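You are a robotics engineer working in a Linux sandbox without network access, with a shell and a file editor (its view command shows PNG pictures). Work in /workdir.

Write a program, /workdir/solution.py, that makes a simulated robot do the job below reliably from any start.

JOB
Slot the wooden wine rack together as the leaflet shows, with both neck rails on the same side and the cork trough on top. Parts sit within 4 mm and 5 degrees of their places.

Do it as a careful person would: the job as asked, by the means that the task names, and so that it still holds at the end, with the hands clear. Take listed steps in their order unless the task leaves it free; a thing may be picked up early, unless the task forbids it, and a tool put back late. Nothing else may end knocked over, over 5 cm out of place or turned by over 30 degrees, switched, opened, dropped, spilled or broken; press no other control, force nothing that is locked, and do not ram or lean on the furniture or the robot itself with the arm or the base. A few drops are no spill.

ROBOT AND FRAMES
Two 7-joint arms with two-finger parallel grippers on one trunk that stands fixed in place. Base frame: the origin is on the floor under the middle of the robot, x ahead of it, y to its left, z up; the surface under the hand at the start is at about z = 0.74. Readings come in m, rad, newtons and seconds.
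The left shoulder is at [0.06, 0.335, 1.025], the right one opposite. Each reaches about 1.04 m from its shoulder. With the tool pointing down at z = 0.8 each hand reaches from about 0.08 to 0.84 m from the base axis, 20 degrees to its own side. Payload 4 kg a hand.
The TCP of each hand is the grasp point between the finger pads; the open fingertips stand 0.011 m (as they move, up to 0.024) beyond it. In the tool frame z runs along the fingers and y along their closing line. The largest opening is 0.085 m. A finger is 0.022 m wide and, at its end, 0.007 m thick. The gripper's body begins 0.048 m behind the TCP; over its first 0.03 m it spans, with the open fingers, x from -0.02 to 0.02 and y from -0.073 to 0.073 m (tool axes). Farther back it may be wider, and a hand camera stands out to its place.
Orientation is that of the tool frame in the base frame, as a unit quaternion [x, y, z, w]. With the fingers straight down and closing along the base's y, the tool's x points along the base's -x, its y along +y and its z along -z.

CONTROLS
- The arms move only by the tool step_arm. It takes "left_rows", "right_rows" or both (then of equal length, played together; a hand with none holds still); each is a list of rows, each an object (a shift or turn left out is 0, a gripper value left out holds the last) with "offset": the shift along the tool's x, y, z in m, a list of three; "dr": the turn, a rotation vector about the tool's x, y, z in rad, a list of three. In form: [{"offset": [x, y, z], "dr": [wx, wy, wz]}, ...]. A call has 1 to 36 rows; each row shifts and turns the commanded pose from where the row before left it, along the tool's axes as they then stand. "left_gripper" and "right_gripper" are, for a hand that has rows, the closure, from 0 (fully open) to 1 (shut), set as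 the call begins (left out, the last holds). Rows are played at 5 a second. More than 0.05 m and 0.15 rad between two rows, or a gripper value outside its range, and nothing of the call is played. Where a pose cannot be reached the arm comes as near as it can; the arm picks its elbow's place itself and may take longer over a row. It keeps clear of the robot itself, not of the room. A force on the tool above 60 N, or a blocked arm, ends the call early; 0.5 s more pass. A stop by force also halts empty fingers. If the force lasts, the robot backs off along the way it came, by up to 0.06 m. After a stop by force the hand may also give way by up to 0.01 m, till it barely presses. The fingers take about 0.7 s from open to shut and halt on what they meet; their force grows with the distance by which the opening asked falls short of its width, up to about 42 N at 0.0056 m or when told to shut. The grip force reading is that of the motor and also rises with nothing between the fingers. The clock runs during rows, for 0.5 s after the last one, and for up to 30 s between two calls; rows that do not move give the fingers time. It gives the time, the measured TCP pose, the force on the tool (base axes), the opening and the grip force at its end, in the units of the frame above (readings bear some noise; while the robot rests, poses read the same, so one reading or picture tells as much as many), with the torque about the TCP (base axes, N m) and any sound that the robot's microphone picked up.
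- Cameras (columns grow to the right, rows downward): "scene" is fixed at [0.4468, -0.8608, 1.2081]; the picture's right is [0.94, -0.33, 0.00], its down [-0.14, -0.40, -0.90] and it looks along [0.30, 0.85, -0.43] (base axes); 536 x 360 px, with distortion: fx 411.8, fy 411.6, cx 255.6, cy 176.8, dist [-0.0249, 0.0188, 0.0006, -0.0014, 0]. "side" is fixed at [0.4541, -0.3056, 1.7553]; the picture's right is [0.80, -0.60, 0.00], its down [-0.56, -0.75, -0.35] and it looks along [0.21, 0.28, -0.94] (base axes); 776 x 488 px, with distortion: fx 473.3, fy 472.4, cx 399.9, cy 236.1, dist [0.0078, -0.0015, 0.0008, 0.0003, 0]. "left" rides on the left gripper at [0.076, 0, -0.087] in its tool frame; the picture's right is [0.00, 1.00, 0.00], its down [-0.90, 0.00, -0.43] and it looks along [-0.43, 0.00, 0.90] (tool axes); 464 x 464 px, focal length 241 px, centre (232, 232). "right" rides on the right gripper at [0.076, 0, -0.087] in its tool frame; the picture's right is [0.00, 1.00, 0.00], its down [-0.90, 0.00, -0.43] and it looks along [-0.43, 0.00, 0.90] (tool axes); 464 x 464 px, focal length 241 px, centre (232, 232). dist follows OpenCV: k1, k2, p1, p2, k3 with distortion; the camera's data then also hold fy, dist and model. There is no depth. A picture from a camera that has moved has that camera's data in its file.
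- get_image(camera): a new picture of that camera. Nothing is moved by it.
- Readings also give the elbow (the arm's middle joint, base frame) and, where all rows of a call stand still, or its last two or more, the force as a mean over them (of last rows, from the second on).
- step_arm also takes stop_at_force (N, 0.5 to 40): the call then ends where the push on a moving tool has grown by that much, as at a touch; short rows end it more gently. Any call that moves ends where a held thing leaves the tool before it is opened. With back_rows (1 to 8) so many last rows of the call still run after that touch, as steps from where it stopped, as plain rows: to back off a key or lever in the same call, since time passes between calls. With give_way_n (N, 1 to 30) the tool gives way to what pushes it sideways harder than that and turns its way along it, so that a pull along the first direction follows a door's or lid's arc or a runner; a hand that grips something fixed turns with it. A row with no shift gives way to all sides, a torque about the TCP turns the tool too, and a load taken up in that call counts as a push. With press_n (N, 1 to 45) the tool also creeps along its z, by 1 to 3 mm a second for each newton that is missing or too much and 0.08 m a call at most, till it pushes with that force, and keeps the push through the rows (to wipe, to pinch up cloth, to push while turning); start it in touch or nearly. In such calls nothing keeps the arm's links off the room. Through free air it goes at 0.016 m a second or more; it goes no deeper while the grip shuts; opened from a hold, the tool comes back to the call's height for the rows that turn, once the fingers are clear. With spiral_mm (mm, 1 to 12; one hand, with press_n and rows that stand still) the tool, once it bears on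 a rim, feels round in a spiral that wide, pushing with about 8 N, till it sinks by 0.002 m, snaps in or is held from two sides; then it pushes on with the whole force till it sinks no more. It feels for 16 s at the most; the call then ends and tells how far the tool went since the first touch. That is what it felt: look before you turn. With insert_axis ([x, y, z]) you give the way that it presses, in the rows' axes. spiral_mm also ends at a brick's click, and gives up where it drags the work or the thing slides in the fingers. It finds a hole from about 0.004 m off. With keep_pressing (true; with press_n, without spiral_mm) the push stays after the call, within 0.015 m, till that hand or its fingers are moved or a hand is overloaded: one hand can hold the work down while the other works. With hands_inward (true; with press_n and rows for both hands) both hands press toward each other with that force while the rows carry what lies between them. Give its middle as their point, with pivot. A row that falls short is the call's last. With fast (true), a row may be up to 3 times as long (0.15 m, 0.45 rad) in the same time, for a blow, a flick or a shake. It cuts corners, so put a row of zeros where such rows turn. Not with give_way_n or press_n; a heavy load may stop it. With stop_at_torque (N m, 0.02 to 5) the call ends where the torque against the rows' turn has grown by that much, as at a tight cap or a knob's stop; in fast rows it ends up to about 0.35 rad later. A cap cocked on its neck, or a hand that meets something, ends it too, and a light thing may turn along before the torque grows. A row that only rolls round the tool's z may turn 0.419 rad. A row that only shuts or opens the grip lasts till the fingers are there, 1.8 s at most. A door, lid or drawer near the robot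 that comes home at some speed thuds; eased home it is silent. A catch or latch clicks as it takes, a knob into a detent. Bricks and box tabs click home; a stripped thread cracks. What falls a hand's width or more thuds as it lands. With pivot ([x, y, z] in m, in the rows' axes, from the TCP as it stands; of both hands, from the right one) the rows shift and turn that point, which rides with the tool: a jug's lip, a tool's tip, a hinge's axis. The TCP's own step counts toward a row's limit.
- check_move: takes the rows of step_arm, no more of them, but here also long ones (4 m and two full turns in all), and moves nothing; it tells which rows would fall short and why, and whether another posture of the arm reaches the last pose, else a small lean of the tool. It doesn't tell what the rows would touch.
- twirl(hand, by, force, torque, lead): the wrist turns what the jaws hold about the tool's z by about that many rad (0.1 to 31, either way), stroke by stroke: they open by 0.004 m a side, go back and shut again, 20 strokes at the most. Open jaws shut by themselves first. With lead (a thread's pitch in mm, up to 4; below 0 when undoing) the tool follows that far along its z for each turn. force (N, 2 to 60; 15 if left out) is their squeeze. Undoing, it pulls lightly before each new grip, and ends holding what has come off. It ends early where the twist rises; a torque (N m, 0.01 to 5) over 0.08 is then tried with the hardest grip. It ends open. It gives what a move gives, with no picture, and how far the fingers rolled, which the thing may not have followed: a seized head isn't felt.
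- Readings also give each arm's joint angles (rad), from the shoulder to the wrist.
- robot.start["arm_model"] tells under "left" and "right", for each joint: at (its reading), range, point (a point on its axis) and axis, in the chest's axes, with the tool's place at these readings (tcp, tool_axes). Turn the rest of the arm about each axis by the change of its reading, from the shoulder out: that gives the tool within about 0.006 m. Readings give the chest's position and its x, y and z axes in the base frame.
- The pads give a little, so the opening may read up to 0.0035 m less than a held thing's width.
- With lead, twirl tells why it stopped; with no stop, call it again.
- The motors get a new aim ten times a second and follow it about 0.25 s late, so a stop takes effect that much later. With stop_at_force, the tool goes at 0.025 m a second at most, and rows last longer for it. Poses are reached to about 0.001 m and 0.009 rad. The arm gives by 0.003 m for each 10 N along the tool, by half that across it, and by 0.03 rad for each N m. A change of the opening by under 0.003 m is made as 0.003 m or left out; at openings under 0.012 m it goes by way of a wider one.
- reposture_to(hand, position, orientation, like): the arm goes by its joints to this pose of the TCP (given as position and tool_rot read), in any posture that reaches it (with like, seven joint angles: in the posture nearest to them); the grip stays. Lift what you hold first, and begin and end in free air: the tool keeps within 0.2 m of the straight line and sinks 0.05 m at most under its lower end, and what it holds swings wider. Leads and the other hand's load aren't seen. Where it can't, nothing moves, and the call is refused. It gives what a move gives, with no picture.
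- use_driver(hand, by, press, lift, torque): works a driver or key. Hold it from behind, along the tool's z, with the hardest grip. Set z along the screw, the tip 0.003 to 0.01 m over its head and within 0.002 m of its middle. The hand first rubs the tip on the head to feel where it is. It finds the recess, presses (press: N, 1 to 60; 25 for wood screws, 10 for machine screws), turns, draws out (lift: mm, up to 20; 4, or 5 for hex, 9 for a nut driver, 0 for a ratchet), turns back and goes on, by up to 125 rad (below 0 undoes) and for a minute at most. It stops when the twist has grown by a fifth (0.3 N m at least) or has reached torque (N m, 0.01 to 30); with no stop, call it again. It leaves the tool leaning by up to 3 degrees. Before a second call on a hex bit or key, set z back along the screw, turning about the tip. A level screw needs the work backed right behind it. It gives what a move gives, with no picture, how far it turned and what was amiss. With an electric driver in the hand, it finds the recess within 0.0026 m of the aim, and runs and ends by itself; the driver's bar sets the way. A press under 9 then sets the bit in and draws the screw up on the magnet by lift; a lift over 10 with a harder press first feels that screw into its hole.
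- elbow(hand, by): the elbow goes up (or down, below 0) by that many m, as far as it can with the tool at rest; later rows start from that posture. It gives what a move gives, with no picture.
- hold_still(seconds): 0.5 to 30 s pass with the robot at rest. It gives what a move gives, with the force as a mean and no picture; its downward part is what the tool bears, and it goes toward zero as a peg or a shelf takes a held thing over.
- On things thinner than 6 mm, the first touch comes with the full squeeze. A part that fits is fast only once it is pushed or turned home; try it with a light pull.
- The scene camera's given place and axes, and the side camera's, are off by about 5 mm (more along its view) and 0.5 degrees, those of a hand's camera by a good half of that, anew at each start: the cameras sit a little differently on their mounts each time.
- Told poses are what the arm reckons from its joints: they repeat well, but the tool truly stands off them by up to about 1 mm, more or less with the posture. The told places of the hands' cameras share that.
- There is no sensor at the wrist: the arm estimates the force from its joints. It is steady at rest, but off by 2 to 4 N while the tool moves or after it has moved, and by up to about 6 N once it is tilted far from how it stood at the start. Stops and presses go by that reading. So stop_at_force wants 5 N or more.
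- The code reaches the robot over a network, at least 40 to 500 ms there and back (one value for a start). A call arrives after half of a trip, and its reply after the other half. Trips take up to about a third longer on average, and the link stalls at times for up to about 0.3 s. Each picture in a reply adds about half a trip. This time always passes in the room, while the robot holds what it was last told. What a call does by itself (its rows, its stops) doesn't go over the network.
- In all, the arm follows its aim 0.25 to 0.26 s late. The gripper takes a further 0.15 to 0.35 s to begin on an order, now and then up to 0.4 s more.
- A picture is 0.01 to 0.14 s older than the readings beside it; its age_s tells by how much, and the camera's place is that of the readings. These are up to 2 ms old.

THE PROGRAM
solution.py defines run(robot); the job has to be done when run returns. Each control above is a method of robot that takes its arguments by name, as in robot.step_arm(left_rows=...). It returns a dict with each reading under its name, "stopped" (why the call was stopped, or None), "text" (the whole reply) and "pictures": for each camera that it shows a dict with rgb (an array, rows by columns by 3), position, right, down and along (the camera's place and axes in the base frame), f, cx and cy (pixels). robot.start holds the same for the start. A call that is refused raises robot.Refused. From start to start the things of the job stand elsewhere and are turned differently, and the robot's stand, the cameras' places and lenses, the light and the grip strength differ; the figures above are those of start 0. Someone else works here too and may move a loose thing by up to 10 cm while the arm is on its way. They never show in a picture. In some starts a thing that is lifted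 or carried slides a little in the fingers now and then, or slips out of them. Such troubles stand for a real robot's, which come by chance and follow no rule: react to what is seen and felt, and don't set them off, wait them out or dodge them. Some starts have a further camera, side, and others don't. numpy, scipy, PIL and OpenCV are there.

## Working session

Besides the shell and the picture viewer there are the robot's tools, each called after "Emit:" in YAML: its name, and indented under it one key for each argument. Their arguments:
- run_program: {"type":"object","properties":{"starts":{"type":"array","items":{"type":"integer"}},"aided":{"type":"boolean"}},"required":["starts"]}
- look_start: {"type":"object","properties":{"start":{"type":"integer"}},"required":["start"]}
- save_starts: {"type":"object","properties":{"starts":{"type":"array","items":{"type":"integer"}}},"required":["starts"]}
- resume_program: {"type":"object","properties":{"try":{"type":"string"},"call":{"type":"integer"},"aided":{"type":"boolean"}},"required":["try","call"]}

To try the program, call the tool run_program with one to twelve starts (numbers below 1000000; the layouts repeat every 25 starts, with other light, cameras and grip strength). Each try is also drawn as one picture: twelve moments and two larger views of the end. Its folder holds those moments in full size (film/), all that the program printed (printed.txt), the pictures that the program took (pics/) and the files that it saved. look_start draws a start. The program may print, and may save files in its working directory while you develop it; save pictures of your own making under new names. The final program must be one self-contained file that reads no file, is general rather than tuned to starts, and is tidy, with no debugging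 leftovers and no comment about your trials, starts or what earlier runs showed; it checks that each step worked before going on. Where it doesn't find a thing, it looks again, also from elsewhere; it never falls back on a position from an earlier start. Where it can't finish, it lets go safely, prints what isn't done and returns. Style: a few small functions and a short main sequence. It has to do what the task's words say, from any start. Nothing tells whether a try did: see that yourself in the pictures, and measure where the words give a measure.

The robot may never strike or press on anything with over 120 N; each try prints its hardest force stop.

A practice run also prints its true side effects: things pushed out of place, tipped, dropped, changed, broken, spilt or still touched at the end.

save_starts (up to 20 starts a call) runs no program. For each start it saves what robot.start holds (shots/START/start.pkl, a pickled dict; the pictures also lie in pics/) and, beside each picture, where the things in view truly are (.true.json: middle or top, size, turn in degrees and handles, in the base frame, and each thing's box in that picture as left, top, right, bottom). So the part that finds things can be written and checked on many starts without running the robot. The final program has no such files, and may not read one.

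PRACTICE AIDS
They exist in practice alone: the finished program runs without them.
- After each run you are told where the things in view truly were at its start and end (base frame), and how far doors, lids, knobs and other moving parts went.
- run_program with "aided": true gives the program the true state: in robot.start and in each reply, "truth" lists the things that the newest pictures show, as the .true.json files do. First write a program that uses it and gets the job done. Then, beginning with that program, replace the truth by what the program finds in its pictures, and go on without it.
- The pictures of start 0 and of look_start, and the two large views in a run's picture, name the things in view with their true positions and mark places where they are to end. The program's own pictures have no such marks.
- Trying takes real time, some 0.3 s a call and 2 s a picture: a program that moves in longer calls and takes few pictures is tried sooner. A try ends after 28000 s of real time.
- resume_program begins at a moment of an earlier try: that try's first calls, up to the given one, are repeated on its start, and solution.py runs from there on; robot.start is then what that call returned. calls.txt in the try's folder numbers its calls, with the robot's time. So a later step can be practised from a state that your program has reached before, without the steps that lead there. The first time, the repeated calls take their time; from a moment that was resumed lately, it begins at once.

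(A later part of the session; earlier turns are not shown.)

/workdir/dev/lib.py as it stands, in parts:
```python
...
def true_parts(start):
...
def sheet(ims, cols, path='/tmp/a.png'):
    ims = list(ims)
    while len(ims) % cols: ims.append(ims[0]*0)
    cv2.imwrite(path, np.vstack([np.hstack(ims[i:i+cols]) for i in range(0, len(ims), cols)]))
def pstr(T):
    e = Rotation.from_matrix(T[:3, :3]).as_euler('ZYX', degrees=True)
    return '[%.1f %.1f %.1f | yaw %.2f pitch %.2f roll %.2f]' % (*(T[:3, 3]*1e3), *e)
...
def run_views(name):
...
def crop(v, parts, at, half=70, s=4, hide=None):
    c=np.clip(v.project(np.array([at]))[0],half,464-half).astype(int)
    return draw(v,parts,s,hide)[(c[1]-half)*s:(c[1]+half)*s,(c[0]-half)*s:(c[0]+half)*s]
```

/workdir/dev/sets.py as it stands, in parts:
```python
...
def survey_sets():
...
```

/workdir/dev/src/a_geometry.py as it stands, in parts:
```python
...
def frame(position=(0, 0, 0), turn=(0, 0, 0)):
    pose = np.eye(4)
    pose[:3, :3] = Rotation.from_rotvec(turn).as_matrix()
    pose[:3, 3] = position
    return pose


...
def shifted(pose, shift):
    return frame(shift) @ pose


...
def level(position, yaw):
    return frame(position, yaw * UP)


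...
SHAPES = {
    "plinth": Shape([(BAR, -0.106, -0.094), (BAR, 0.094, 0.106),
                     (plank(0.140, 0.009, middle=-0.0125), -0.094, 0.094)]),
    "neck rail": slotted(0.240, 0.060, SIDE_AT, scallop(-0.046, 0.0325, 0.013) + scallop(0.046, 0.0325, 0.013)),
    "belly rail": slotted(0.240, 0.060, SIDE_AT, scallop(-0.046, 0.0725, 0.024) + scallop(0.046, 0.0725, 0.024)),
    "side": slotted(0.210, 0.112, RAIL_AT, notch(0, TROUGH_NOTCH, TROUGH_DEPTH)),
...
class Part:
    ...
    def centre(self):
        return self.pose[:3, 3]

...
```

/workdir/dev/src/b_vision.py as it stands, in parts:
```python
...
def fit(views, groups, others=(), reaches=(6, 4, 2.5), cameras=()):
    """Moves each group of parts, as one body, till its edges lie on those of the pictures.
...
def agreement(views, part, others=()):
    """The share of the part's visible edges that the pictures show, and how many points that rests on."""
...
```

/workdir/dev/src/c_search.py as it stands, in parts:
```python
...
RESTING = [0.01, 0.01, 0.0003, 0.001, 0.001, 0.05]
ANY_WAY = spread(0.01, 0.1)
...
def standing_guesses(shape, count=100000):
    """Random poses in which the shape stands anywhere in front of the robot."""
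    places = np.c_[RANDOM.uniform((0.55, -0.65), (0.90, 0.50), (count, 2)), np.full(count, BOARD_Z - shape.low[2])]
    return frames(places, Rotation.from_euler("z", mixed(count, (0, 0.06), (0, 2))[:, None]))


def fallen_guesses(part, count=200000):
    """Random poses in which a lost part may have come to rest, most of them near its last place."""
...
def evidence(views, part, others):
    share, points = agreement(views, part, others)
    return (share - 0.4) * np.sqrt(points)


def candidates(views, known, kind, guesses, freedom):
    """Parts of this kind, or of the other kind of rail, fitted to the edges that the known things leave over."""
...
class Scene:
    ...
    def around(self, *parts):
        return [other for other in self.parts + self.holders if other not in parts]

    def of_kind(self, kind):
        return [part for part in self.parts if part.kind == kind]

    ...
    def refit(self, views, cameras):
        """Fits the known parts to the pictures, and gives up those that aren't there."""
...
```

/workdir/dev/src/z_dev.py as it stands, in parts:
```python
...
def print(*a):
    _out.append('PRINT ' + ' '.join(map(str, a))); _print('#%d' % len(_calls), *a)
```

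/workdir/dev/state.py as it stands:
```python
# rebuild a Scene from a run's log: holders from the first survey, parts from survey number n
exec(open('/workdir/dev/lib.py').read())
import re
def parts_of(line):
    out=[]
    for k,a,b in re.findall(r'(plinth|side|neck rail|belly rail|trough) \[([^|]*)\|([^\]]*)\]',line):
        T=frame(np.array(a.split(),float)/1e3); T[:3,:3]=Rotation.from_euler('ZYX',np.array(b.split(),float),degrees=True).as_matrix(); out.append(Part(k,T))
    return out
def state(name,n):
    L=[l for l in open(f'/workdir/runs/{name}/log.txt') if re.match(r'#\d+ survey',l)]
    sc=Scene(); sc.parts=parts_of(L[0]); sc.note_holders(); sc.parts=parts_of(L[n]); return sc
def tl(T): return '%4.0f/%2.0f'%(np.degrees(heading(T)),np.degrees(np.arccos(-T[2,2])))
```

```bash
cd /workdir; grep -v '^  ' runs/012_start7/log.txt | grep -E 'survey|PRINT|plan|seated' | cut -c1-900
```

```text
#28 survey neck rail [678.8 30.4 780.5|0.1 -0.0 0.1] 0.91(2436) side [679.4 -363.5 804.8|0.1 -0.0 0.0] 0.90(895) belly rail [678.4 210.6 780.9|0.1 -0.0 -0.0] 0.87(1567) plinth [709.5 -144.9 766.8|0.1 -0.1 0.1] 0.94(4178) belly rail [678.5 150.6 781.0|0.2 -0.0 -0.0] 0.89(1713) side [679.3 -411.6 804.6|0.0 0.0 0.1] 0.83(894) neck rail [678.8 90.5 780.6|0.1 0.0 0.1] 0.88(1797) side [679.3 -315.3 804.9|0.1 -0.0 0.0] 0.83(1165) side [679.5 -459.9 804.4|0.0 -0.0 -0.1] 0.79(709) missing=['trough']
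#41 plan moves=[('left', [0.002, 0.0, 0.013, 3.094, -0.0, 0.546])]
#67 seated neck rail [718.2 -69.3 791.1|-29.7 0.1 0.2] 0.98(322)/0.93(351) plinth [675.6 -142.8 767.7|60.0 -0.1 0.1] 0.89(569)/0.77(508) off=[0.1, -0.0, 0.3, 2.5, 0.2, 3.9]
#67 plan moves=[('left', [-0.0, 0.0, 0.013, 3.067, -0.0, 0.68])]
#86 seated belly rail [632.9 -216.6 791.2|-29.9 0.0 0.5] 0.95(333)/0.91(372) plinth [675.9 -142.5 768.4|60.1 -0.1 0.1] 0.88(511)/0.86(329) off=[-0.4, -0.6, -0.0, 6.7, -1.3, -0.7]
#86 plan moves=[('right', [0.002, 0.0, 0.043, 3.094, -0.0, 0.546])]
#110 seated side [761.5 -192.8 852.3|60.1 -0.2 -0.1] 0.93(207)/0.92(374) plinth [674.9 -142.6 766.8|60.1 0.0 0.1] 0.85(302)/0.94(428) off=[-0.3, 0.0, 0.7, -4.0, -4.7, 0.2]
#110 plan moves=[('right', [0.007, 0.0, 0.038, 3.13, -0.0, 0.274])]
PRINT Setback: the right hand didn't get there (stopped in row 4 (right hand): the held thing left the tool; the commanded pose is now the measured one)
#154 survey neck rail [717.5 -68.9 789.8|-29.6 0.1 0.1] 0.93(1901) belly rail [678.6 210.9 780.9|0.2 -0.1 0.1] 0.85(1533) plinth [675.1 -142.6 766.6|60.1 0.1 0.1] 0.85(2311) belly rail [632.2 -216.6 789.7|-29.9 -0.0 0.3] 0.91(1330) side [679.4 -411.4 805.0|0.0 0.0 0.0] 0.89(788) neck rail [679.0 90.7 780.4|0.2 0.0 0.2] 0.91(1853) side [761.8 -192.6 852.1|60.2 -0.2 -0.2] 0.87(1781) side [679.4 -459.6 804.6|0.1 -0.1 -0.1] 0.86(776) side [682.6 -362.6 805.6|-179.9 -0.1 -0.3] 0.89(871) missing=['trough']
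#154 plan moves=[('right', [-0.007, -0.0, 0.038, -0.0, -2.967, -0.0])]
#175 seated side [588.6 -92.7 852.0|-119.7 0.1 0.0] 0.93(207)/0.90(372) plinth [675.7 -142.8 766.0|60.0 0.2 0.1] 0.84(262)/0.85(346) off=[0.4, -0.5, 0.9, 1.5, 4.5, 4.6]
#175 plan moves=[('left', [-0.0, 0.0, 0.013, 3.067, -0.0, 0.68])]
#200 seated neck rail [718.1 -68.6 915.3|-30.0 0.2 0.1] 0.97(294)/0.89(343) plinth [675.8 -142.5 767.2|60.1 0.2 0.1] 0.95(257)/0.70(437) off=[-0.6, -0.4, 1.5, 5.9, 0.3, -1.4]
#200 plan moves=[('left', [-0.0, 0.0, 0.013, 3.067, -0.0, 0.68])]
#219 seated belly rail [634.2 -216.0 915.3|-29.8 0.1 0.8] 0.96(325)/0.88(376) plinth [676.0 -141.8 768.1|60.2 0.1 0.2] 0.88(380)/0.59(171) off=[0.2, -0.3, 0.1, 15.6, -1.9, 1.0]
#219 plan moves=[('right', [-0.003, 0.0, 0.047, 3.035, -0.0, 0.813])]
#242 seated side [762.5 -191.9 976.0|59.9 -0.0 -0.1] 0.88(212)/0.92(371) plinth [675.8 -142.3 766.2|60.1 0.2 0.1] 0.75(233)/0.90(378) off=[-0.4, 0.3, 0.9, -3.4, -3.9, -3.2]
#242 plan moves=[('right', [0.002, 0.0, 0.035, 3.094, -0.0, 0.546])]
#263 seated side [589.7 -92.7 975.8|60.2 -0.1 -0.0] 0.93(201)/0.93(374) plinth [675.6 -142.6 766.0|60.1 0.3 0.1] 0.76(237)/0.94(144) off=[-0.5, -0.2, 0.6, -2.9, -7.0, 2.3]
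PRINT Setback: no trough is in sight and in reach
#294 survey neck rail [718.2 -69.0 789.1|-29.7 0.1 -0.1] 0.94(1709) belly rail [633.8 -216.1 913.7|-29.9 -0.0 0.6] 0.87(1015) plinth [675.7 -142.6 766.3|60.1 0.3 0.1] 0.81(1794) belly rail [632.7 -216.5 789.6|-30.0 -0.0 0.1] 0.86(1237) side [762.6 -192.0 976.1|59.9 0.0 -0.1] 0.86(1553) neck rail [717.9 -68.5 914.3|-30.0 0.1 0.1] 0.94(1456) side [762.5 -192.5 851.8|60.1 0.0 -0.2] 0.86(1107) side [589.6 -92.5 975.9|60.2 -0.1 -0.1] 0.80(1119) side [588.6 -92.5 852.2|-119.7 -0.0 0.0] 0.67(856) missing=['trough']
PRINT Setback: no trough is in sight and in reach
#325 survey neck rail [718.1 -68.8 789.3|-29.7 0.1 -0.1] 0.94(1702) belly rail [633.7 -216.0 913.9|-29.9 -0.0 0.6] 0.89(1107) plinth [675.5 -142.5 766.4|60.1 0.3 0.1] 0.81(1872) belly rail [632.5 -216.4 789.8|-30.0 0.0 0.1] 0.85(1255) side [762.5 -191.9 976.2|59.9 0.0 -0.1] 0.85(1593) neck rail [717.8 -68.4 914.5|-30.0 0.1 0.1] 0.92(1489) side [762.4 -192.4 851.9|60.1 -0.0 -0.1] 0.86(1082) side [589.6 -92.4 976.2|60.2 -0.1 -0.1] 0.78(1257) side [588.5 -92.4 852.5|-119.7 -0.0 -0.0] 0.66(877) missing=['trough']
PRINT Setback: no trough is in sight and in reach
#356 survey neck rail [718.1 -68.7 789.2|-29.7 0.1 -0.1] 0.95(1655) belly rail [633.7 -215.9 913.8|-29.9 -0.0 0.6] 0.92(1047) plinth [675.5 -142.3 766.3|60.1 0.3 0.1] 0.80(2003) belly rail [632.6 -216.3 789.6|-30.0 0.0 0.1] 0.87(1055) side [762.6 -191.7 976.0|59.9 0.0 -0.1] 0.86(1612) neck rail [717.8 -68.3 914.4|-30.0 0.1 0.1] 0.94(1486) side [762.4 -192.2 851.8|60.1 -0.0 -0.1] 0.85(1102) side [589.5 -92.4 976.0|60.2 -0.1 -0.1] 0.81(1148) side [588.5 -92.3 852.3|-119.6 -0.0 -0.0] 0.65(844) trough [680.4 -517.0 758.9|179.9 -0.2 0.1] 0.67(1597) missing=[]
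#356 plan moves=[('right', [-0.003, -0.0, 0.015, -0.0, -2.793, -0.0])]
#378 seated trough [675.5 -142.2 1035.7|150.2 -0.0 -0.0] 0.70(488)/0.97(524) plinth [675.4 -142.6 766.1|60.1 0.2 0.0] 0.61(178)/0.96(258) off=[0.4, 0.5, 0.6, -4.3, -0.1, 1.6]
PRINT The rack is together.
```

View /workdir/runs/012_start7/film.png

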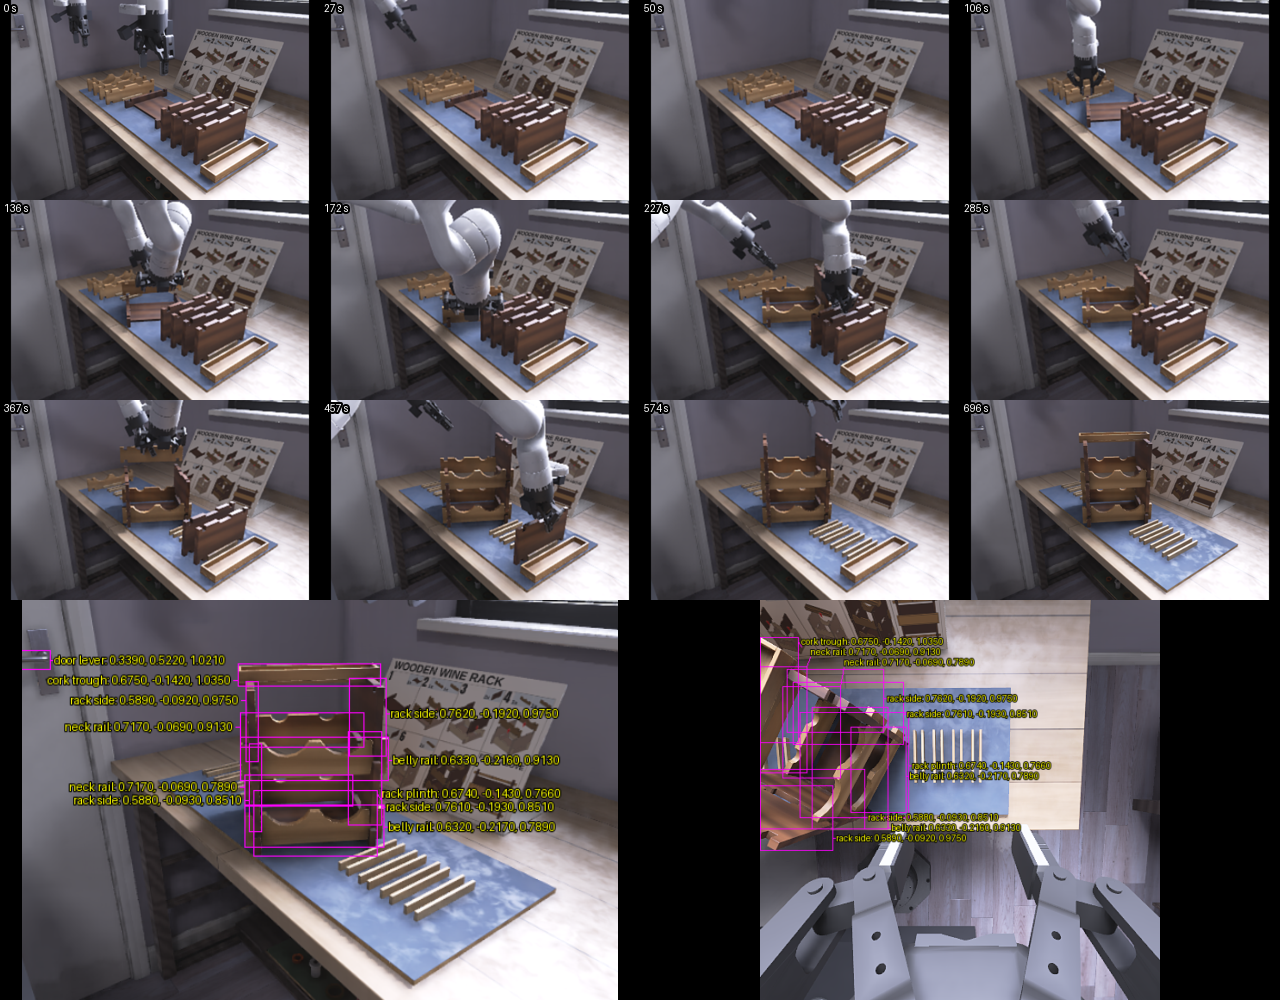

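```bash
cd /workdir; cat > /tmp/e5.py <<'EOF'
exec(open('/workdir/dev/state.py').read())
V,m=run_views('012_start7')
keys=[k for k in V if 263<k<=294]
print(keys)
sc=state('012_start7',2)
views=[V[k] for k in keys]
sc.refit(views,[v.wobble for v in views]+list(m.values()))
tr=Part('trough',level((0.680,-0.517,0.761),0))
print(agreement(views,tr,sc.around()))
fit(views,[([tr],ANY_WAY)],sc.around(),(5,4,3,2.5)); print(pstr(tr.pose),agreement(views,tr,sc.around()),evidence(views,tr,sc.around()))
print([agreement([v],tr,sc.around()) for v in views])
sheet([crop(v,[tr],tr.centre,110,3,sc.around()) for v in views[4:]],2)
EOF
python3 /tmp/e5.py
```

```text
[270, 272, 275, 278, 282, 285, 290, 293]
(np.float64(0.6774193548387096), 1550)
[680.5 -517.1 760.8 | yaw -0.25 pitch 0.18 roll -0.23] (np.float64(0.657860824742268), 1552) 10.158538382161856
[(0.0, 0), (0.0, 0), (0.0, 0), (0.0, 0), (np.float64(0.6906474820143885), 556), (np.float64(0.608058608058608), 546), (0.0, 0), (np.float64(0.6777777777777778), 450)]
```

View /tmp/a.png

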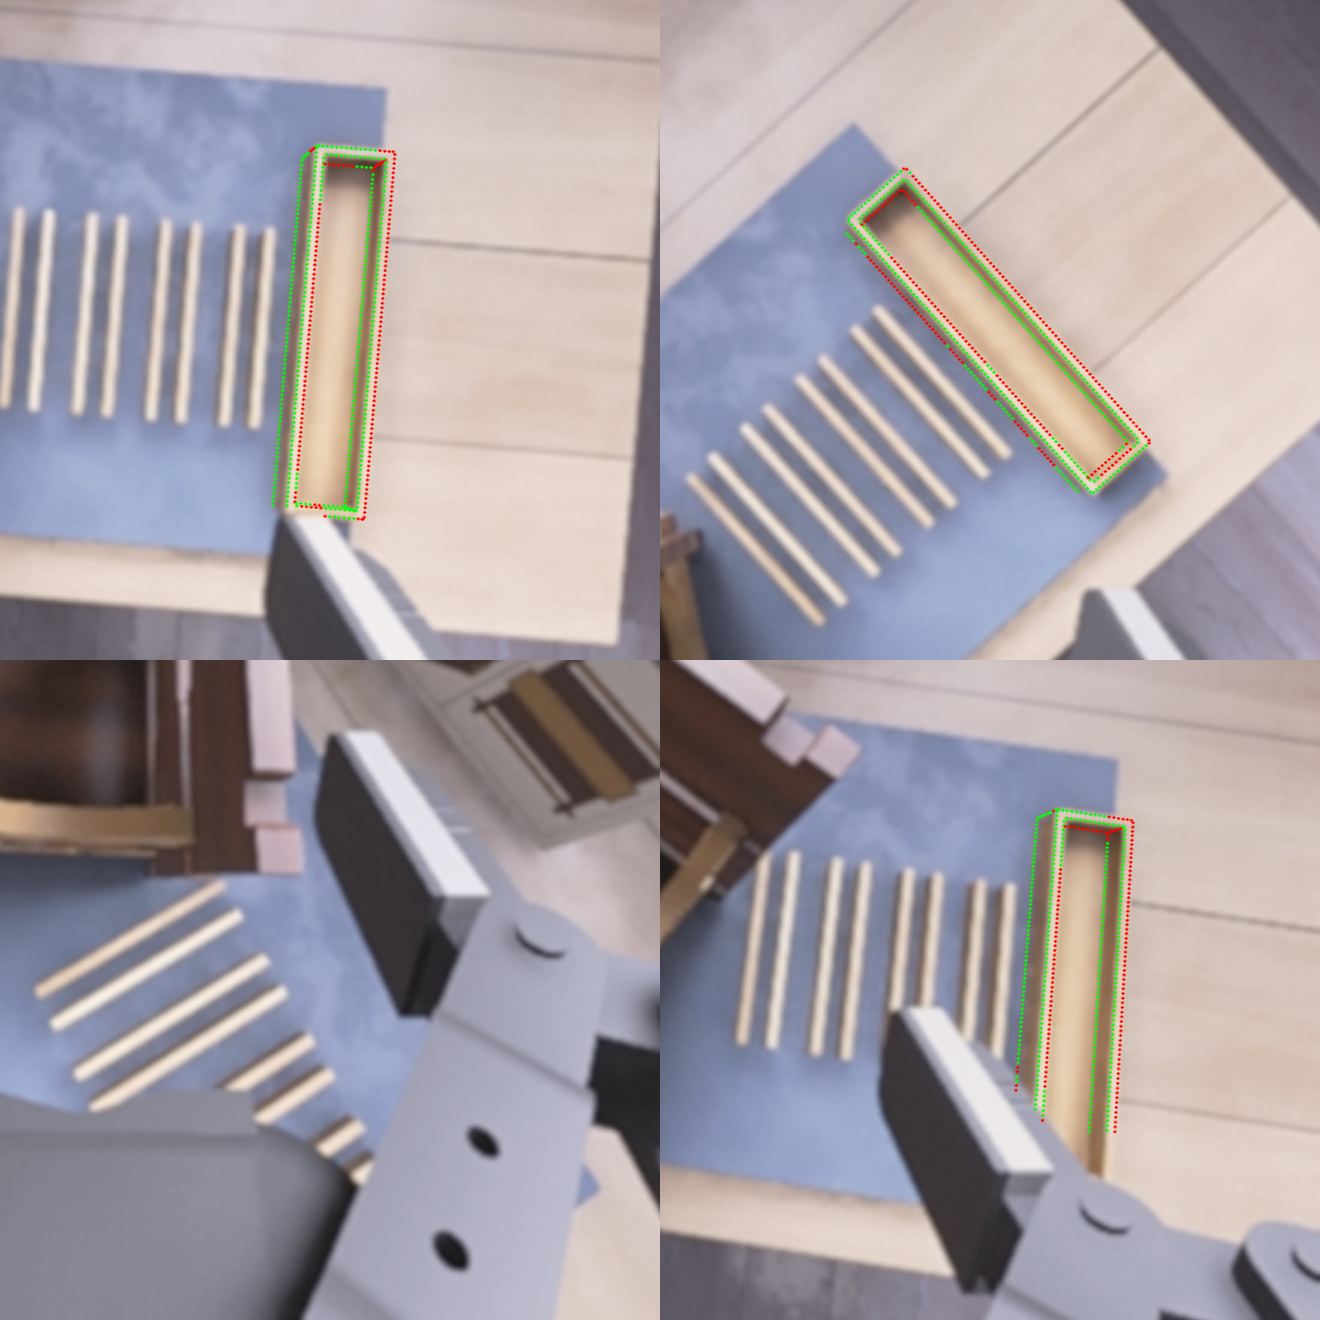

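```bash
cd /workdir; cat > /tmp/e6.py <<'EOF'
exec(open('/workdir/dev/state.py').read())
V,m=run_views('012_start7')
for n,(a,b) in ((0,(0,28)),(2,(263,294)),(3,(294,325))):
  keys=[k for k in V if a<k<=b]
  sc=state('012_start7',n)
  views=[V[k] for k in keys]
  sc.refit(views,[v.wobble for v in views]+list(m.values()))
  tr=Part('trough',level((0.680,-0.517,0.761),0)); fit(views,[([tr],ANY_WAY)],sc.around(),(5,4,3,2.5)); print('truth',pstr(tr.pose),agreement(views,tr,sc.around()))
  for fr in (RESTING,ANY_WAY):
    t=time.time()
    c=candidates(views,sc.around(),'trough',standing_guesses(SHAPES['trough']),fr)
    for p in c: print('   ',pstr(p.pose),'%.2f(%d)'%agreement(views,p,sc.around()),'%.1f'%evidence(views,p,sc.around()))
    print(time.time()-t)
EOF
python3 /tmp/e6.py
```

```text
truth [679.0 -516.4 761.5 | yaw -0.06 pitch -0.11 roll 0.26] (np.float64(0.8324324324324325), 740)
    [871.6 -75.9 760.9 | yaw 77.34 pitch -0.00 roll 0.00] 0.17(3652) -13.6
    [731.0 272.5 761.0 | yaw 0.10 pitch -0.00 roll -0.01] 0.17(2352) -11.0
    [594.9 336.8 761.1 | yaw -89.78 pitch 0.00 roll -0.01] 0.24(1900) -6.8
    [853.7 -72.1 761.0 | yaw -95.16 pitch 0.00 roll -0.00] 0.16(3704) -14.8
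    [853.5 139.6 760.9 | yaw 96.91 pitch -0.00 roll 0.00] 0.17(3387) -13.6
    [724.7 339.9 761.1 | yaw 89.89 pitch 0.00 roll -0.01] 0.25(2072) -7.0
5.178536415100098
    [874.1 -111.9 755.3 | yaw 90.28 pitch -0.79 roll -27.31] 0.22(3611) -10.6
    [913.5 144.4 740.3 | yaw -89.70 pitch 0.22 roll 30.18] 0.27(3454) -7.4
    [637.8 64.3 744.7 | yaw 1.20 pitch -1.40 roll -14.37] 0.37(2305) -1.5
    [882.0 -81.6 744.4 | yaw 78.00 pitch -1.05 roll -2.51] 0.19(3715) -13.1
    [884.6 -82.8 746.9 | yaw -108.95 pitch -0.16 roll 8.93] 0.18(3678) -13.6
    [730.2 272.1 751.8 | yaw 0.09 pitch 0.68 roll -1.35] 0.21(2276) -9.3
5.362790584564209
truth [679.6 -516.9 760.5 | yaw -0.19 pitch 0.26 roll -0.24] (np.float64(0.660574412532637), 1532)
    [769.3 372.3 761.1 | yaw -89.99 pitch -0.01 roll 0.00] 0.20(2649) -10.4
    [817.0 137.8 761.0 | yaw -89.89 pitch -0.02 roll 0.00] 0.18(3536) -13.0
    [679.5 -516.7 760.8 | yaw 179.92 pitch -0.00 roll 0.01] 0.68(1528) 10.9
    [731.7 280.1 761.5 | yaw 0.56 pitch 0.01 roll 0.00] 0.26(2651) -7.2
    [593.7 370.0 760.9 | yaw 90.09 pitch 0.01 roll 0.01] 0.35(2199) -2.3
    [631.4 279.3 761.5 | yaw -179.88 pitch 0.02 roll -0.01] 0.24(2311) -7.5
4.7807252407073975
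    [771.4 367.9 756.1 | yaw -91.11 pitch -4.03 roll 13.29] 0.37(2587) -1.6
    [731.9 277.1 741.5 | yaw 0.07 pitch 0.74 roll 2.12] 0.25(2689) -7.6
    [771.3 367.8 756.3 | yaw -91.14 pitch -4.14 roll 13.47] 0.37(2581) -1.5
    [731.9 277.1 739.3 | yaw 0.16 pitch 1.73 roll 1.32] 0.25(2703) -8.0
    [825.4 139.2 748.1 | yaw -89.12 pitch 3.22 roll 27.22] 0.18(3487) -13.1
    [731.9 278.0 741.2 | yaw 0.15 pitch 1.71 roll 6.28] 0.26(2754) -7.5
4.940251588821411
truth [680.0 -516.8 760.6 | yaw -0.21 pitch 0.35 roll -0.11] (np.float64(0.6525641025641026), 1560)
    [769.7 371.2 761.0 | yaw -90.01 pitch -0.01 roll 0.01] 0.19(2408) -10.1
    [816.5 137.8 760.9 | yaw -89.55 pitch -0.02 roll -0.00] 0.17(3428) -13.4
    [679.8 -516.6 760.8 | yaw -0.06 pitch 0.01 roll -0.00] 0.65(1558) 9.8
    [679.8 -516.6 760.8 | yaw 179.94 pitch -0.01 roll 0.00] 0.65(1558) 9.8
    [731.0 280.3 761.4 | yaw 0.80 pitch 0.01 roll 0.01] 0.24(2667) -8.1
    [721.7 370.6 760.9 | yaw -90.23 pitch -0.01 roll -0.00] 0.23(2436) -8.5
4.725710153579712
    [770.9 367.9 755.4 | yaw -90.82 pitch -3.55 roll 13.47] 0.40(2300) -0.2
    [730.3 374.6 736.9 | yaw 89.70 pitch 0.31 roll -15.85] 0.39(2468) -0.4
    [775.1 375.4 733.2 | yaw -90.00 pitch 0.26 roll 9.35] 0.39(2550) -0.5
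    [632.0 278.0 741.1 | yaw -0.13 pitch -2.25 roll 7.19] 0.28(2455) -5.8
    [644.3 232.7 734.2 | yaw -0.04 pitch -0.49 roll 3.32] 0.30(2503) -5.1
    [736.8 232.2 735.8 | yaw 0.20 pitch -0.02 roll 1.75] 0.27(2795) -6.7
4.900047063827515
```

```bash
cd /workdir; cat dev/sets.py; cat dev/t5.py | head -60; ls runs/010_start1 runs/005_start7
```

```text
exec(open('/workdir/dev/lib.py').read())
def survey_sets():
    out=[]
    for f in sorted(glob.glob('/workdir/runs/00[45]_start*/log.pkl')): out.append((f.split('/')[-2], lambda f=f: load_views(f)))
    for d in sorted(glob.glob('/workdir/runs/0[01][09]_start*/calls.pkl')):
        n=d.split('/')[-2]
        def get(n=n):
            V,m=run_views(n); return [V[k] for k in sorted(V)[:8]],m
        out.append((n,get))
    return out
# finder test on the look-around views after a drop
exec(open('/workdir/dev/replay.py').read())
CASES={'010_start1':('belly rail',(.722,.376,.762)),'010_start9':('neck rail',(.675,.101,.767)),'010_start5':('belly rail',(.693,.28,.779)),'010_start15':('side',(.669,-.206,.805))}
def case(name):
    f=f'/tmp/case_{name}.pkl'
    if not os.path.exists(f):
        G=replay(name); job=G['job']
        pickle.dump(([(p.kind,p.pose,p in job.rack) for p in job.parts+job.fixtures],{h:m.pose for h,m in job.arms.mounts.items()}),open(f,'wb'))
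    P,M=pickle.load(open(f,'rb')); V,m=run_views(name)
    for h in m: m[h].pose=M[h]
    return [V[k] for k in sorted(V)[-6:]],[Part(k,p) for k,p,_ in P]
if __name__=='__main__':
  ims=[]
  for name,(kind,true) in CASES.items():
    views,parts=case(name); lost=min([p for p in parts if p.kind==kind],key=lambda p:np.linalg.norm(p.centre-true)); known=[p for p in parts if p is not lost]
    for rep in range(2):
        t=time.time(); p=find(views,known,kind,fallen_guesses(lost,0.07,200000),ANY_WAY)
        print(name,pstr(p.pose),'err',np.round((p.centre-true)*1e3,1),'%.2f(%d)'%agreement(views,p,known),'%.0fs'%(time.time()-t),flush=True)
runs/005_start7:
calls.txt
film
film.png
log.pkl
pics
printed.txt
solution.py

runs/010_start1:
calls.pkl
calls.txt
film
film.png
log.txt
pics
printed.txt
solution.py
```

```bash
cd /workdir; ls /tmp/case_* ; mkdir -p dev/bench; cat > dev/mkbench.py <<'EOF'
exec(open('/workdir/dev/sets.py').read())
exec(open('/workdir/dev/state.py').read())
def save(name,views,known,kind,lost,true):
    for v in views: v.__dict__.pop('rgb',None); v.__dict__.pop('reading',None)
    pickle.dump((views,[(p.kind,p.pose) for p in known],kind,None if lost is None else lost.pose,true),open(f'/workdir/dev/bench/{name}.pkl','wb'))
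    print(name,'%.2f(%d)'%agreement(views,Part(kind,true),known),flush=True)
if __name__=='__main__':
  for n,get in survey_sets():
    st=int(n.split('start')[1]); views,m=get(); parts=true_parts(st)
    if len(parts)<10: continue
    fit(views,[([p],ANY_WAY if p.kind=='trough' else [0.003, 0.003, 0.001, 0.003, 0.003, 0.02]) for p in parts],reaches=(8,6,4,2.5),cameras=[v.wobble for v in views]+list(m.values()))
    tr=[p for p in parts if p.kind=='trough'][0]
    save('tr_'+n,views,[p for p in parts if p is not tr],'trough',None,tr.pose)
  V,m=run_views('012_start7')
  for n,(a,b) in ((0,(0,28)),(1,(118,154)),(2,(263,294)),(3,(294,325)),(4,(325,356))):
    views=[V[k] for k in V if a<k<=b]; sc=state('012_start7',n); sc.parts=[p for p in sc.parts if p.kind!='trough']
    sc.refit(views,[v.wobble for v in views]+list(m.values())*(n==0))
    tr=Part('trough',level((0.680,-0.517,0.761),0)); fit(views,[([tr],ANY_WAY)],sc.around(),(5,4,3,2.5))
    save('tr_012_%d'%n,views,sc.around(),'trough',None,tr.pose)
EOF
python3 dev/mkbench.py; grep -E 'survey|PRINT' runs/011_start7/log.txt | cut -c1-1000; du -sh dev/bench
```

```text
/tmp/case_010_start1.pkl
/tmp/case_010_start15.pkl
/tmp/case_010_start5.pkl
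/tmp/case_010_start9.pkl
tr_004_start0 0.76(1318)
tr_005_start11 0.68(145)
tr_005_start13 0.85(1398)
tr_005_start14 0.84(1660)
tr_005_start17 0.77(1612)
tr_005_start23 0.00(0)
tr_005_start31 0.74(1462)
tr_005_start33 0.58(1620)
tr_005_start44 0.77(1230)
tr_005_start49 0.84(1567)
tr_005_start7 0.76(651)
tr_009_start13 0.84(1478)
tr_009_start7 0.74(654)
tr_010_start1 0.67(1532)
tr_010_start10 0.73(644)
tr_010_start12 0.91(1577)
tr_010_start15 0.78(1302)
tr_010_start16 0.73(1283)
tr_010_start2 0.84(1500)
tr_010_start4 0.82(1083)
tr_010_start5 0.74(1042)
tr_010_start6 0.83(1520)
tr_010_start8 0.62(1641)
tr_010_start9 0.67(1000)
tr_012_0 0.83(740)
tr_012_1 0.76(661)
tr_012_2 0.65(1550)
tr_012_3 0.66(1596)
tr_012_4 0.66(1610)
#30 survey belly rail [678.5 210.6 781.0|0.1 -0.0 0.0] 0.88(1573) neck rail [678.8 30.3 780.5|0.1 -0.0 0.1] 0.90(2437) side [679.4 -363.6 804.9|0.1 -0.0 0.0] 0.90(892) plinth [709.5 -144.9 766.8|0.1 -0.0 0.1] 0.94(4199) belly rail [678.6 150.5 781.0|0.1 -0.0 -0.0] 0.90(1709) side [679.3 -411.7 804.7|0.1 0.0 0.0] 0.84(894) neck rail [678.8 90.4 780.6|0.1 0.0 0.1] 0.89(1782) side [679.3 -315.4 805.1|0.1 -0.0 0.0] 0.83(1169) side [679.5 -460.0 804.5|-0.0 -0.0 -0.1] 0.77(705) missing=['trough']
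PRINT Setback: the left hand didn't get there (stopped in row 5 (left hand): the held thing left the tool; the commanded pose is now the measured one)
#114 survey belly rail [678.5 210.7 781.1|0.3 -0.1 0.0] 0.86(1430) neck rail [716.7 -69.9 790.1|-30.1 0.1 0.3] 0.92(2110) side [679.2 -363.4 805.3|0.1 -0.0 0.0] 0.88(832) plinth [674.1 -143.1 766.6|59.9 -0.1 0.1] 0.85(3186) side [679.3 -411.7 805.0|0.0 0.0 0.0] 0.89(781) neck rail [678.8 90.5 780.7|0.1 -0.0 0.1] 0.90(1722) side [679.3 -315.3 805.3|0.1 -0.1 0.1] 0.88(960) side [679.3 -459.8 804.9|0.1 -0.1 -0.1] 0.87(677) belly rail [680.8 174.5 769.1|0.1 0.0 -89.6] 0.86(1407) missing=['trough']
PRINT Setback: the right hand didn't get there (stopped in row 4 (right hand): the held thing left the tool; the commanded pose is now the measured one)
#180 survey belly rail [631.0 -216.4 789.9|-30.4 -0.0 0.4] 0.92(1406) neck rail [716.7 -69.9 790.3|-30.1 0.1 0.2] 0.92(2026) side [679.2 -363.2 805.6|0.0 0.0 0.0] 0.87(772) plinth [674.0 -143.0 766.9|59.8 -0.0 0.1] 0.85(2610) side [679.2 -411.3 805.4|0.0 -0.0 -0.0] 0.89(747) neck rail [678.9 90.6 780.7|0.1 0.0 0.2] 0.92(1773) side [679.3 -459.5 804.9|0.1 -0.1 -0.1] 0.85(706) belly rail [680.9 174.4 769.1|0.3 0.1 -89.5] 0.84(1640) side [681.6 -315.3 805.6|-0.4 -0.2 0.2] 0.86(972) missing=['trough']
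PRINT Setback: the left hand didn't get there (stopped in row 6 (left hand): the held thing left the tool; the commanded pose is now the measured one)
#273 survey belly rail [630.8 -216.2 790.1|-30.4 -0.1 0.3] 0.88(1158) neck rail [716.7 -69.8 790.2|-30.2 0.0 0.1] 0.94(1513) side [587.6 -92.7 852.1|59.7 -0.1 -0.2] 0.74(1424) plinth [673.9 -143.0 767.0|59.7 0.1 0.0] 0.81(1970) side [679.1 -411.0 805.5|0.1 0.0 -0.0] 0.87(786) side [679.2 -459.1 804.9|0.1 -0.1 -0.1] 0.86(651) belly rail [680.9 174.3 769.1|0.3 -0.0 -89.1] 0.84(1890) side [760.2 -193.9 852.3|59.7 -0.2 -0.2] 0.86(1672) neck rail [678.7 66.0 768.7|0.3 -0.0 90.5] 0.91(2193) missing=['trough']
PRINT Setback: no neck rail is in sight and in reach
#305 survey belly rail [630.8 -216.3 790.3|-30.4 -0.1 0.3] 0.92(1235) neck rail [716.7 -69.9 790.4|-30.2 0.0 0.1] 0.94(1481) side [587.6 -92.8 852.3|59.7 -0.1 -0.2] 0.73(1435) plinth [673.9 -143.0 767.1|59.8 0.1 0.0] 0.81(1965) side [679.3 -411.2 805.5|0.0 0.0 -0.0] 0.85(779) side [679.3 -459.2 805.1|0.1 -0.1 -0.1] 0.87(727) belly rail [680.9 174.2 769.2|0.3 0.0 -89.1] 0.84(1756) side [760.3 -194.0 852.5|59.7 -0.2 -0.2] 0.85(1667) neck rail [678.7 66.0 768.8|0.3 0.0 90.5] 0.90(2107) missing=['trough']
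PRINT Setback: no neck rail is in sight and in reach
#336 survey belly rail [630.8 -216.3 790.2|-30.4 -0.1 0.3] 0.91(1085) neck rail [716.7 -69.9 790.3|-30.2 0.0 0.1] 0.94(1511) side [587.6 -92.8 852.3|59.7 -0.1 -0.2] 0.74(1351) plinth [673.9 -143.1 767.1|59.8 0.1 0.0] 0.84(1997) side [679.2 -411.1 805.6|0.0 0.0 -0.0] 0.85(839) side [679.4 -459.2 805.1|0.0 -0.1 -0.1] 0.86(837) belly rail [680.8 174.2 769.3|0.2 -0.0 -89.2] 0.83(1665) side [760.3 -194.0 852.4|59.7 -0.2 -0.2] 0.87(1611) neck rail [678.7 65.9 768.8|0.3 -0.0 90.5] 0.90(2142) missing=['trough']
PRINT Setback: no neck rail is in sight and in reach
#369 survey belly rail [630.8 -216.3 790.2|-30.4 -0.1 0.3] 0.92(1222) neck rail [716.7 -69.9 790.3|-30.2 0.0 0.1] 0.94(1583) side [587.6 -92.8 852.3|59.7 -0.1 -0.2] 0.74(1462) plinth [673.9 -143.1 767.1|59.8 0.1 0.0] 0.81(2071) side [679.3 -411.2 805.7|0.0 0.0 -0.0] 0.88(848) side [679.4 -459.3 805.1|0.0 -0.1 -0.1] 0.87(700) belly rail [680.8 174.2 769.2|0.3 -0.0 -89.2] 0.86(1768) side [760.2 -194.0 852.4|59.7 -0.2 -0.2] 0.88(1726) neck rail [678.6 65.9 768.8|0.3 -0.0 90.5] 0.90(2136) missing=['trough']
PRINT Setback: no neck rail is in sight and in reach
#402 survey belly rail [630.8 -216.3 790.3|-30.4 -0.1 0.3] 0.92(1148) neck rail [716.7 -69.9 790.4|-30.2 0.0 0.1] 0.94(1545) side [587.6 -92.8 852.4|59.7 -0.1 -0.2] 0.76(1367) plinth [673.9 -143.0 767.2|59.8 0.1 0.0] 0.83(1993) side [679.4 -411.2 805.6|-0.0 0.1 -0.1] 0.88(837) side [679.4 -459.3 805.0|0.0 -0.1 -0.1] 0.87(706) belly rail [680.8 174.2 769.3|0.2 -0.0 -89.2] 0.85(1668) side [760.2 -194.0 852.5|59.7 -0.2 -0.2] 0.86(1719) neck rail [678.7 65.9 768.9|0.3 -0.0 90.4] 0.92(2183) missing=['trough']
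PRINT Setback: no neck rail is in sight and in reach
#435 survey belly rail [630.9 -216.3 790.3|-30.4 -0.1 0.3] 0.89(1231) neck rail [716.8 -69.8 790.4|-30.2 0.0 0.1] 0.94(1600) side [587.7 -92.7 852.4|59.7 -0.1 -0.2] 0.76(1494) plinth [674.0 -143.0 767.2|59.8 0.1 0.0] 0.83(2053) side [679.3 -411.0 805.8|0.0 0.1 -0.1] 0.85(824) side [679.6 -459.2 804.8|0.0 -0.1 -0.1] 0.88(656) belly rail [680.9 174.3 769.3|0.2 0.0 -89.2] 0.85(1784) side [760.4 -193.9 852.4|59.7 -0.2 -0.2] 0.87(1684) neck rail [678.8 66.0 768.9|0.3 0.0 90.5] 0.90(2126) missing=['trough']
PRINT Setback: no neck rail is in sight and in reach
#468 survey belly rail [630.8 -216.3 790.2|-30.4 -0.1 0.3] 0.91(1207) neck rail [716.7 -69.9 790.3|-30.2 0.0 0.1] 0.95(1577) side [587.6 -92.8 852.3|59.7 -0.1 -0.2] 0.76(1430) plinth [673.9 -143.0 767.1|59.8 0.1 0.0] 0.81(2011) side [679.3 -411.3 805.5|0.0 0.1 -0.0] 0.87(783) side [679.4 -459.4 805.1|0.1 -0.1 -0.1] 0.86(761) belly rail [680.8 174.2 769.2|0.2 0.0 -89.1] 0.87(1844) side [760.3 -194.0 852.3|59.7 -0.2 -0.2] 0.86(1600) neck rail [678.6 66.0 768.8|0.3 -0.0 90.5] 0.91(2150) missing=['trough']
PRINT Setback: no neck rail is in sight and in reach
PRINT Not in place: neck rail, belly rail, side, side, trough
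585M	dev/bench
```

```bash
cd /workdir; rm dev/bench/tr_005_start23.pkl dev/bench/tr_005_start11.pkl; cat > /tmp/mk2.py <<'EOF'
__name__='x'
exec(open('/workdir/dev/mkbench.py').read())
__name__='__main__'
V,m=run_views('011_start7')
ends=[30,114,180,273,305,336]
sc=state('011_start7',0); views=[V[k] for k in sorted(V)[:8]]; sc.refit(views,[v.wobble for v in views]+list(m.values()))
for n,kind,y,lost in ((1,'belly rail',.174,(.678,.15,.83)),(2,'side',-.315,(.679,-.315,.85)),(3,'neck rail',.066,(.678,.09,.83)),(4,'neck rail',.066,(.678,.09,.83)),(5,'belly rail',.174,(.678,.15,.83))):
    sc=state('011_start7',n); views=[V[k] for k in sorted(V) if k<=ends[n]][-8:]
    sc.refit(views,[v.wobble for v in views])
    p=[p for p in sc.of_kind(kind) if abs(p.centre[1]-y)<.005][0]
    save('fall_011_%d'%n,views,sc.around(p),kind,Part(kind,level(lost,0)),p.pose)
CASES={'010_start1':('belly rail',(.722,.376,.762)),'010_start9':('neck rail',(.675,.101,.767)),'010_start5':('belly rail',(.693,.28,.779)),'010_start15':('side',(.669,-.206,.805))}
for name,(kind,true) in CASES.items():
    P,M=pickle.load(open(f'/tmp/case_{name}.pkl','rb')); V,m=run_views(name)
    for h in m: m[h].pose=M[h]
    views=[V[k] for k in sorted(V)[-6:]]; parts=[Part(k,p) for k,p,_ in P if k in SHAPES]
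    lost=min([p for p in parts if p.kind==kind],key=lambda p:np.linalg.norm(p.centre-true)); known=[p for p in parts if p is not lost]
    c=[p for _ in range(2) for p in candidates(views,known,kind,fallen_guesses(lost),ANY_WAY) if p.kind==kind]
    p=max(c,key=lambda p:evidence(views,p,known)); print(name,pstr(p.pose),true,pstr(lost.pose))
    save('fall_'+name,views,known,kind,lost,p.pose)
EOF
python3 /tmp/mk2.py
```

```text
Traceback (most recent call last):
  File "/tmp/mk2.py", line 11, in <module>
    save('fall_011_%d'%n,views,sc.around(p),kind,Part(kind,level(lost,0)),p.pose)
    ~~~~^^^^^^^^^^^^^^^^^^^^^^^^^^^^^^^^^^^^^^^^^^^^^^^^^^^^^^^^^^^^^^^^^^^^^^^^^
  File "<string>", line 5, in save
_pickle.PicklingError: Can't pickle <class 'x.View'>: import of module 'x' failed
```

```bash
cd /workdir; sed -i "s/^__name__='x'//; s/^exec(open('\/workdir\/dev\/mkbench.py').read())/exec(open('\/workdir\/dev\/mkbench.py').read().split(\"if __name__\")[0])/" /tmp/mk2.py; python3 /tmp/mk2.py
```

```text
fall_011_1 0.86(1422)
fall_011_2 0.85(974)
fall_011_3 0.89(2191)
fall_011_4 0.89(2126)
fall_011_5 0.82(1691)
010_start1 [723.5 375.2 756.6 | yaw 0.73 pitch -0.55 roll -94.52] (0.722, 0.376, 0.762) [720.3 347.4 779.1 | yaw 1.05 pitch 0.09 roll -0.07]
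fall_010_start1 0.57(2246)
010_start9 [674.9 101.6 767.3 | yaw 0.05 pitch -0.11 roll -90.78] (0.675, 0.101, 0.767) [675.3 78.0 778.8 | yaw 0.03 pitch 0.02 roll 0.23]
fall_010_start9 0.87(2084)
010_start5 [693.2 280.2 780.1 | yaw 179.17 pitch -0.10 roll -0.80] (0.693, 0.28, 0.779) [690.0 280.4 779.3 | yaw -0.73 pitch 0.27 roll -0.01]
fall_010_start5 0.91(2159)
010_start15 [669.0 -206.2 805.2 | yaw -3.00 pitch -0.02 roll -0.17] (0.669, -0.206, 0.805) [667.4 -205.8 805.8 | yaw -3.05 pitch 0.05 roll 0.16]
fall_010_start15 0.89(1942)
```

```bash
cd /workdir; ls dev/bench; cat > /tmp/e7.py <<'EOF'
exec(open('/workdir/dev/lib.py').read())
views,known,kind,lost,true=pickle.load(open('/workdir/dev/bench/fall_010_start1.pkl','rb'))
known=[Part(k,p) for k,p in known]
best=None
for dy in (-.004,0,.004):
  for dz in (0,.005,.01):
    for flip in (0,1):
      for r in (-.3,0,.3):
        p=Part(kind,shifted(true,(0,dy,dz))@frame(turn=(flip*np.pi+r,0,0))); fit(views,[([p],ANY_WAY)],known,(5,4,3,2.5)); a=agreement(views,p,known)
        if best is None or a[0]>best[0][0]: best=(a,p)
print(best[0],pstr(best[1].pose))
sheet([crop(v,[best[1]],best[1].centre,110,2,known) for v in views],3)
pickle.dump((views,[(p.kind,p.pose) for p in known],kind,lost,best[1].pose),open('/workdir/dev/bench/fall_010_start1.pkl','wb'))
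EOF
python3 /tmp/e7.py
```

```text
fall_010_start1.pkl
fall_010_start15.pkl
fall_010_start5.pkl
fall_010_start9.pkl
fall_011_1.pkl
fall_011_2.pkl
fall_011_3.pkl
fall_011_4.pkl
fall_011_5.pkl
tr_004_start0.pkl
tr_005_start13.pkl
tr_005_start14.pkl
tr_005_start17.pkl
tr_005_start31.pkl
tr_005_start33.pkl
tr_005_start44.pkl
tr_005_start49.pkl
tr_005_start7.pkl
tr_009_start13.pkl
tr_009_start7.pkl
tr_010_start1.pkl
tr_010_start10.pkl
tr_010_start12.pkl
tr_010_start15.pkl
tr_010_start16.pkl
tr_010_start2.pkl
tr_010_start4.pkl
tr_010_start5.pkl
tr_010_start6.pkl
tr_010_start8.pkl
tr_010_start9.pkl
tr_012_0.pkl
tr_012_1.pkl
tr_012_2.pkl
tr_012_3.pkl
tr_012_4.pkl
(np.float64(0.8136752136752137), 2340) [723.5 376.2 759.5 | yaw 0.61 pitch -0.61 roll -109.95]
```

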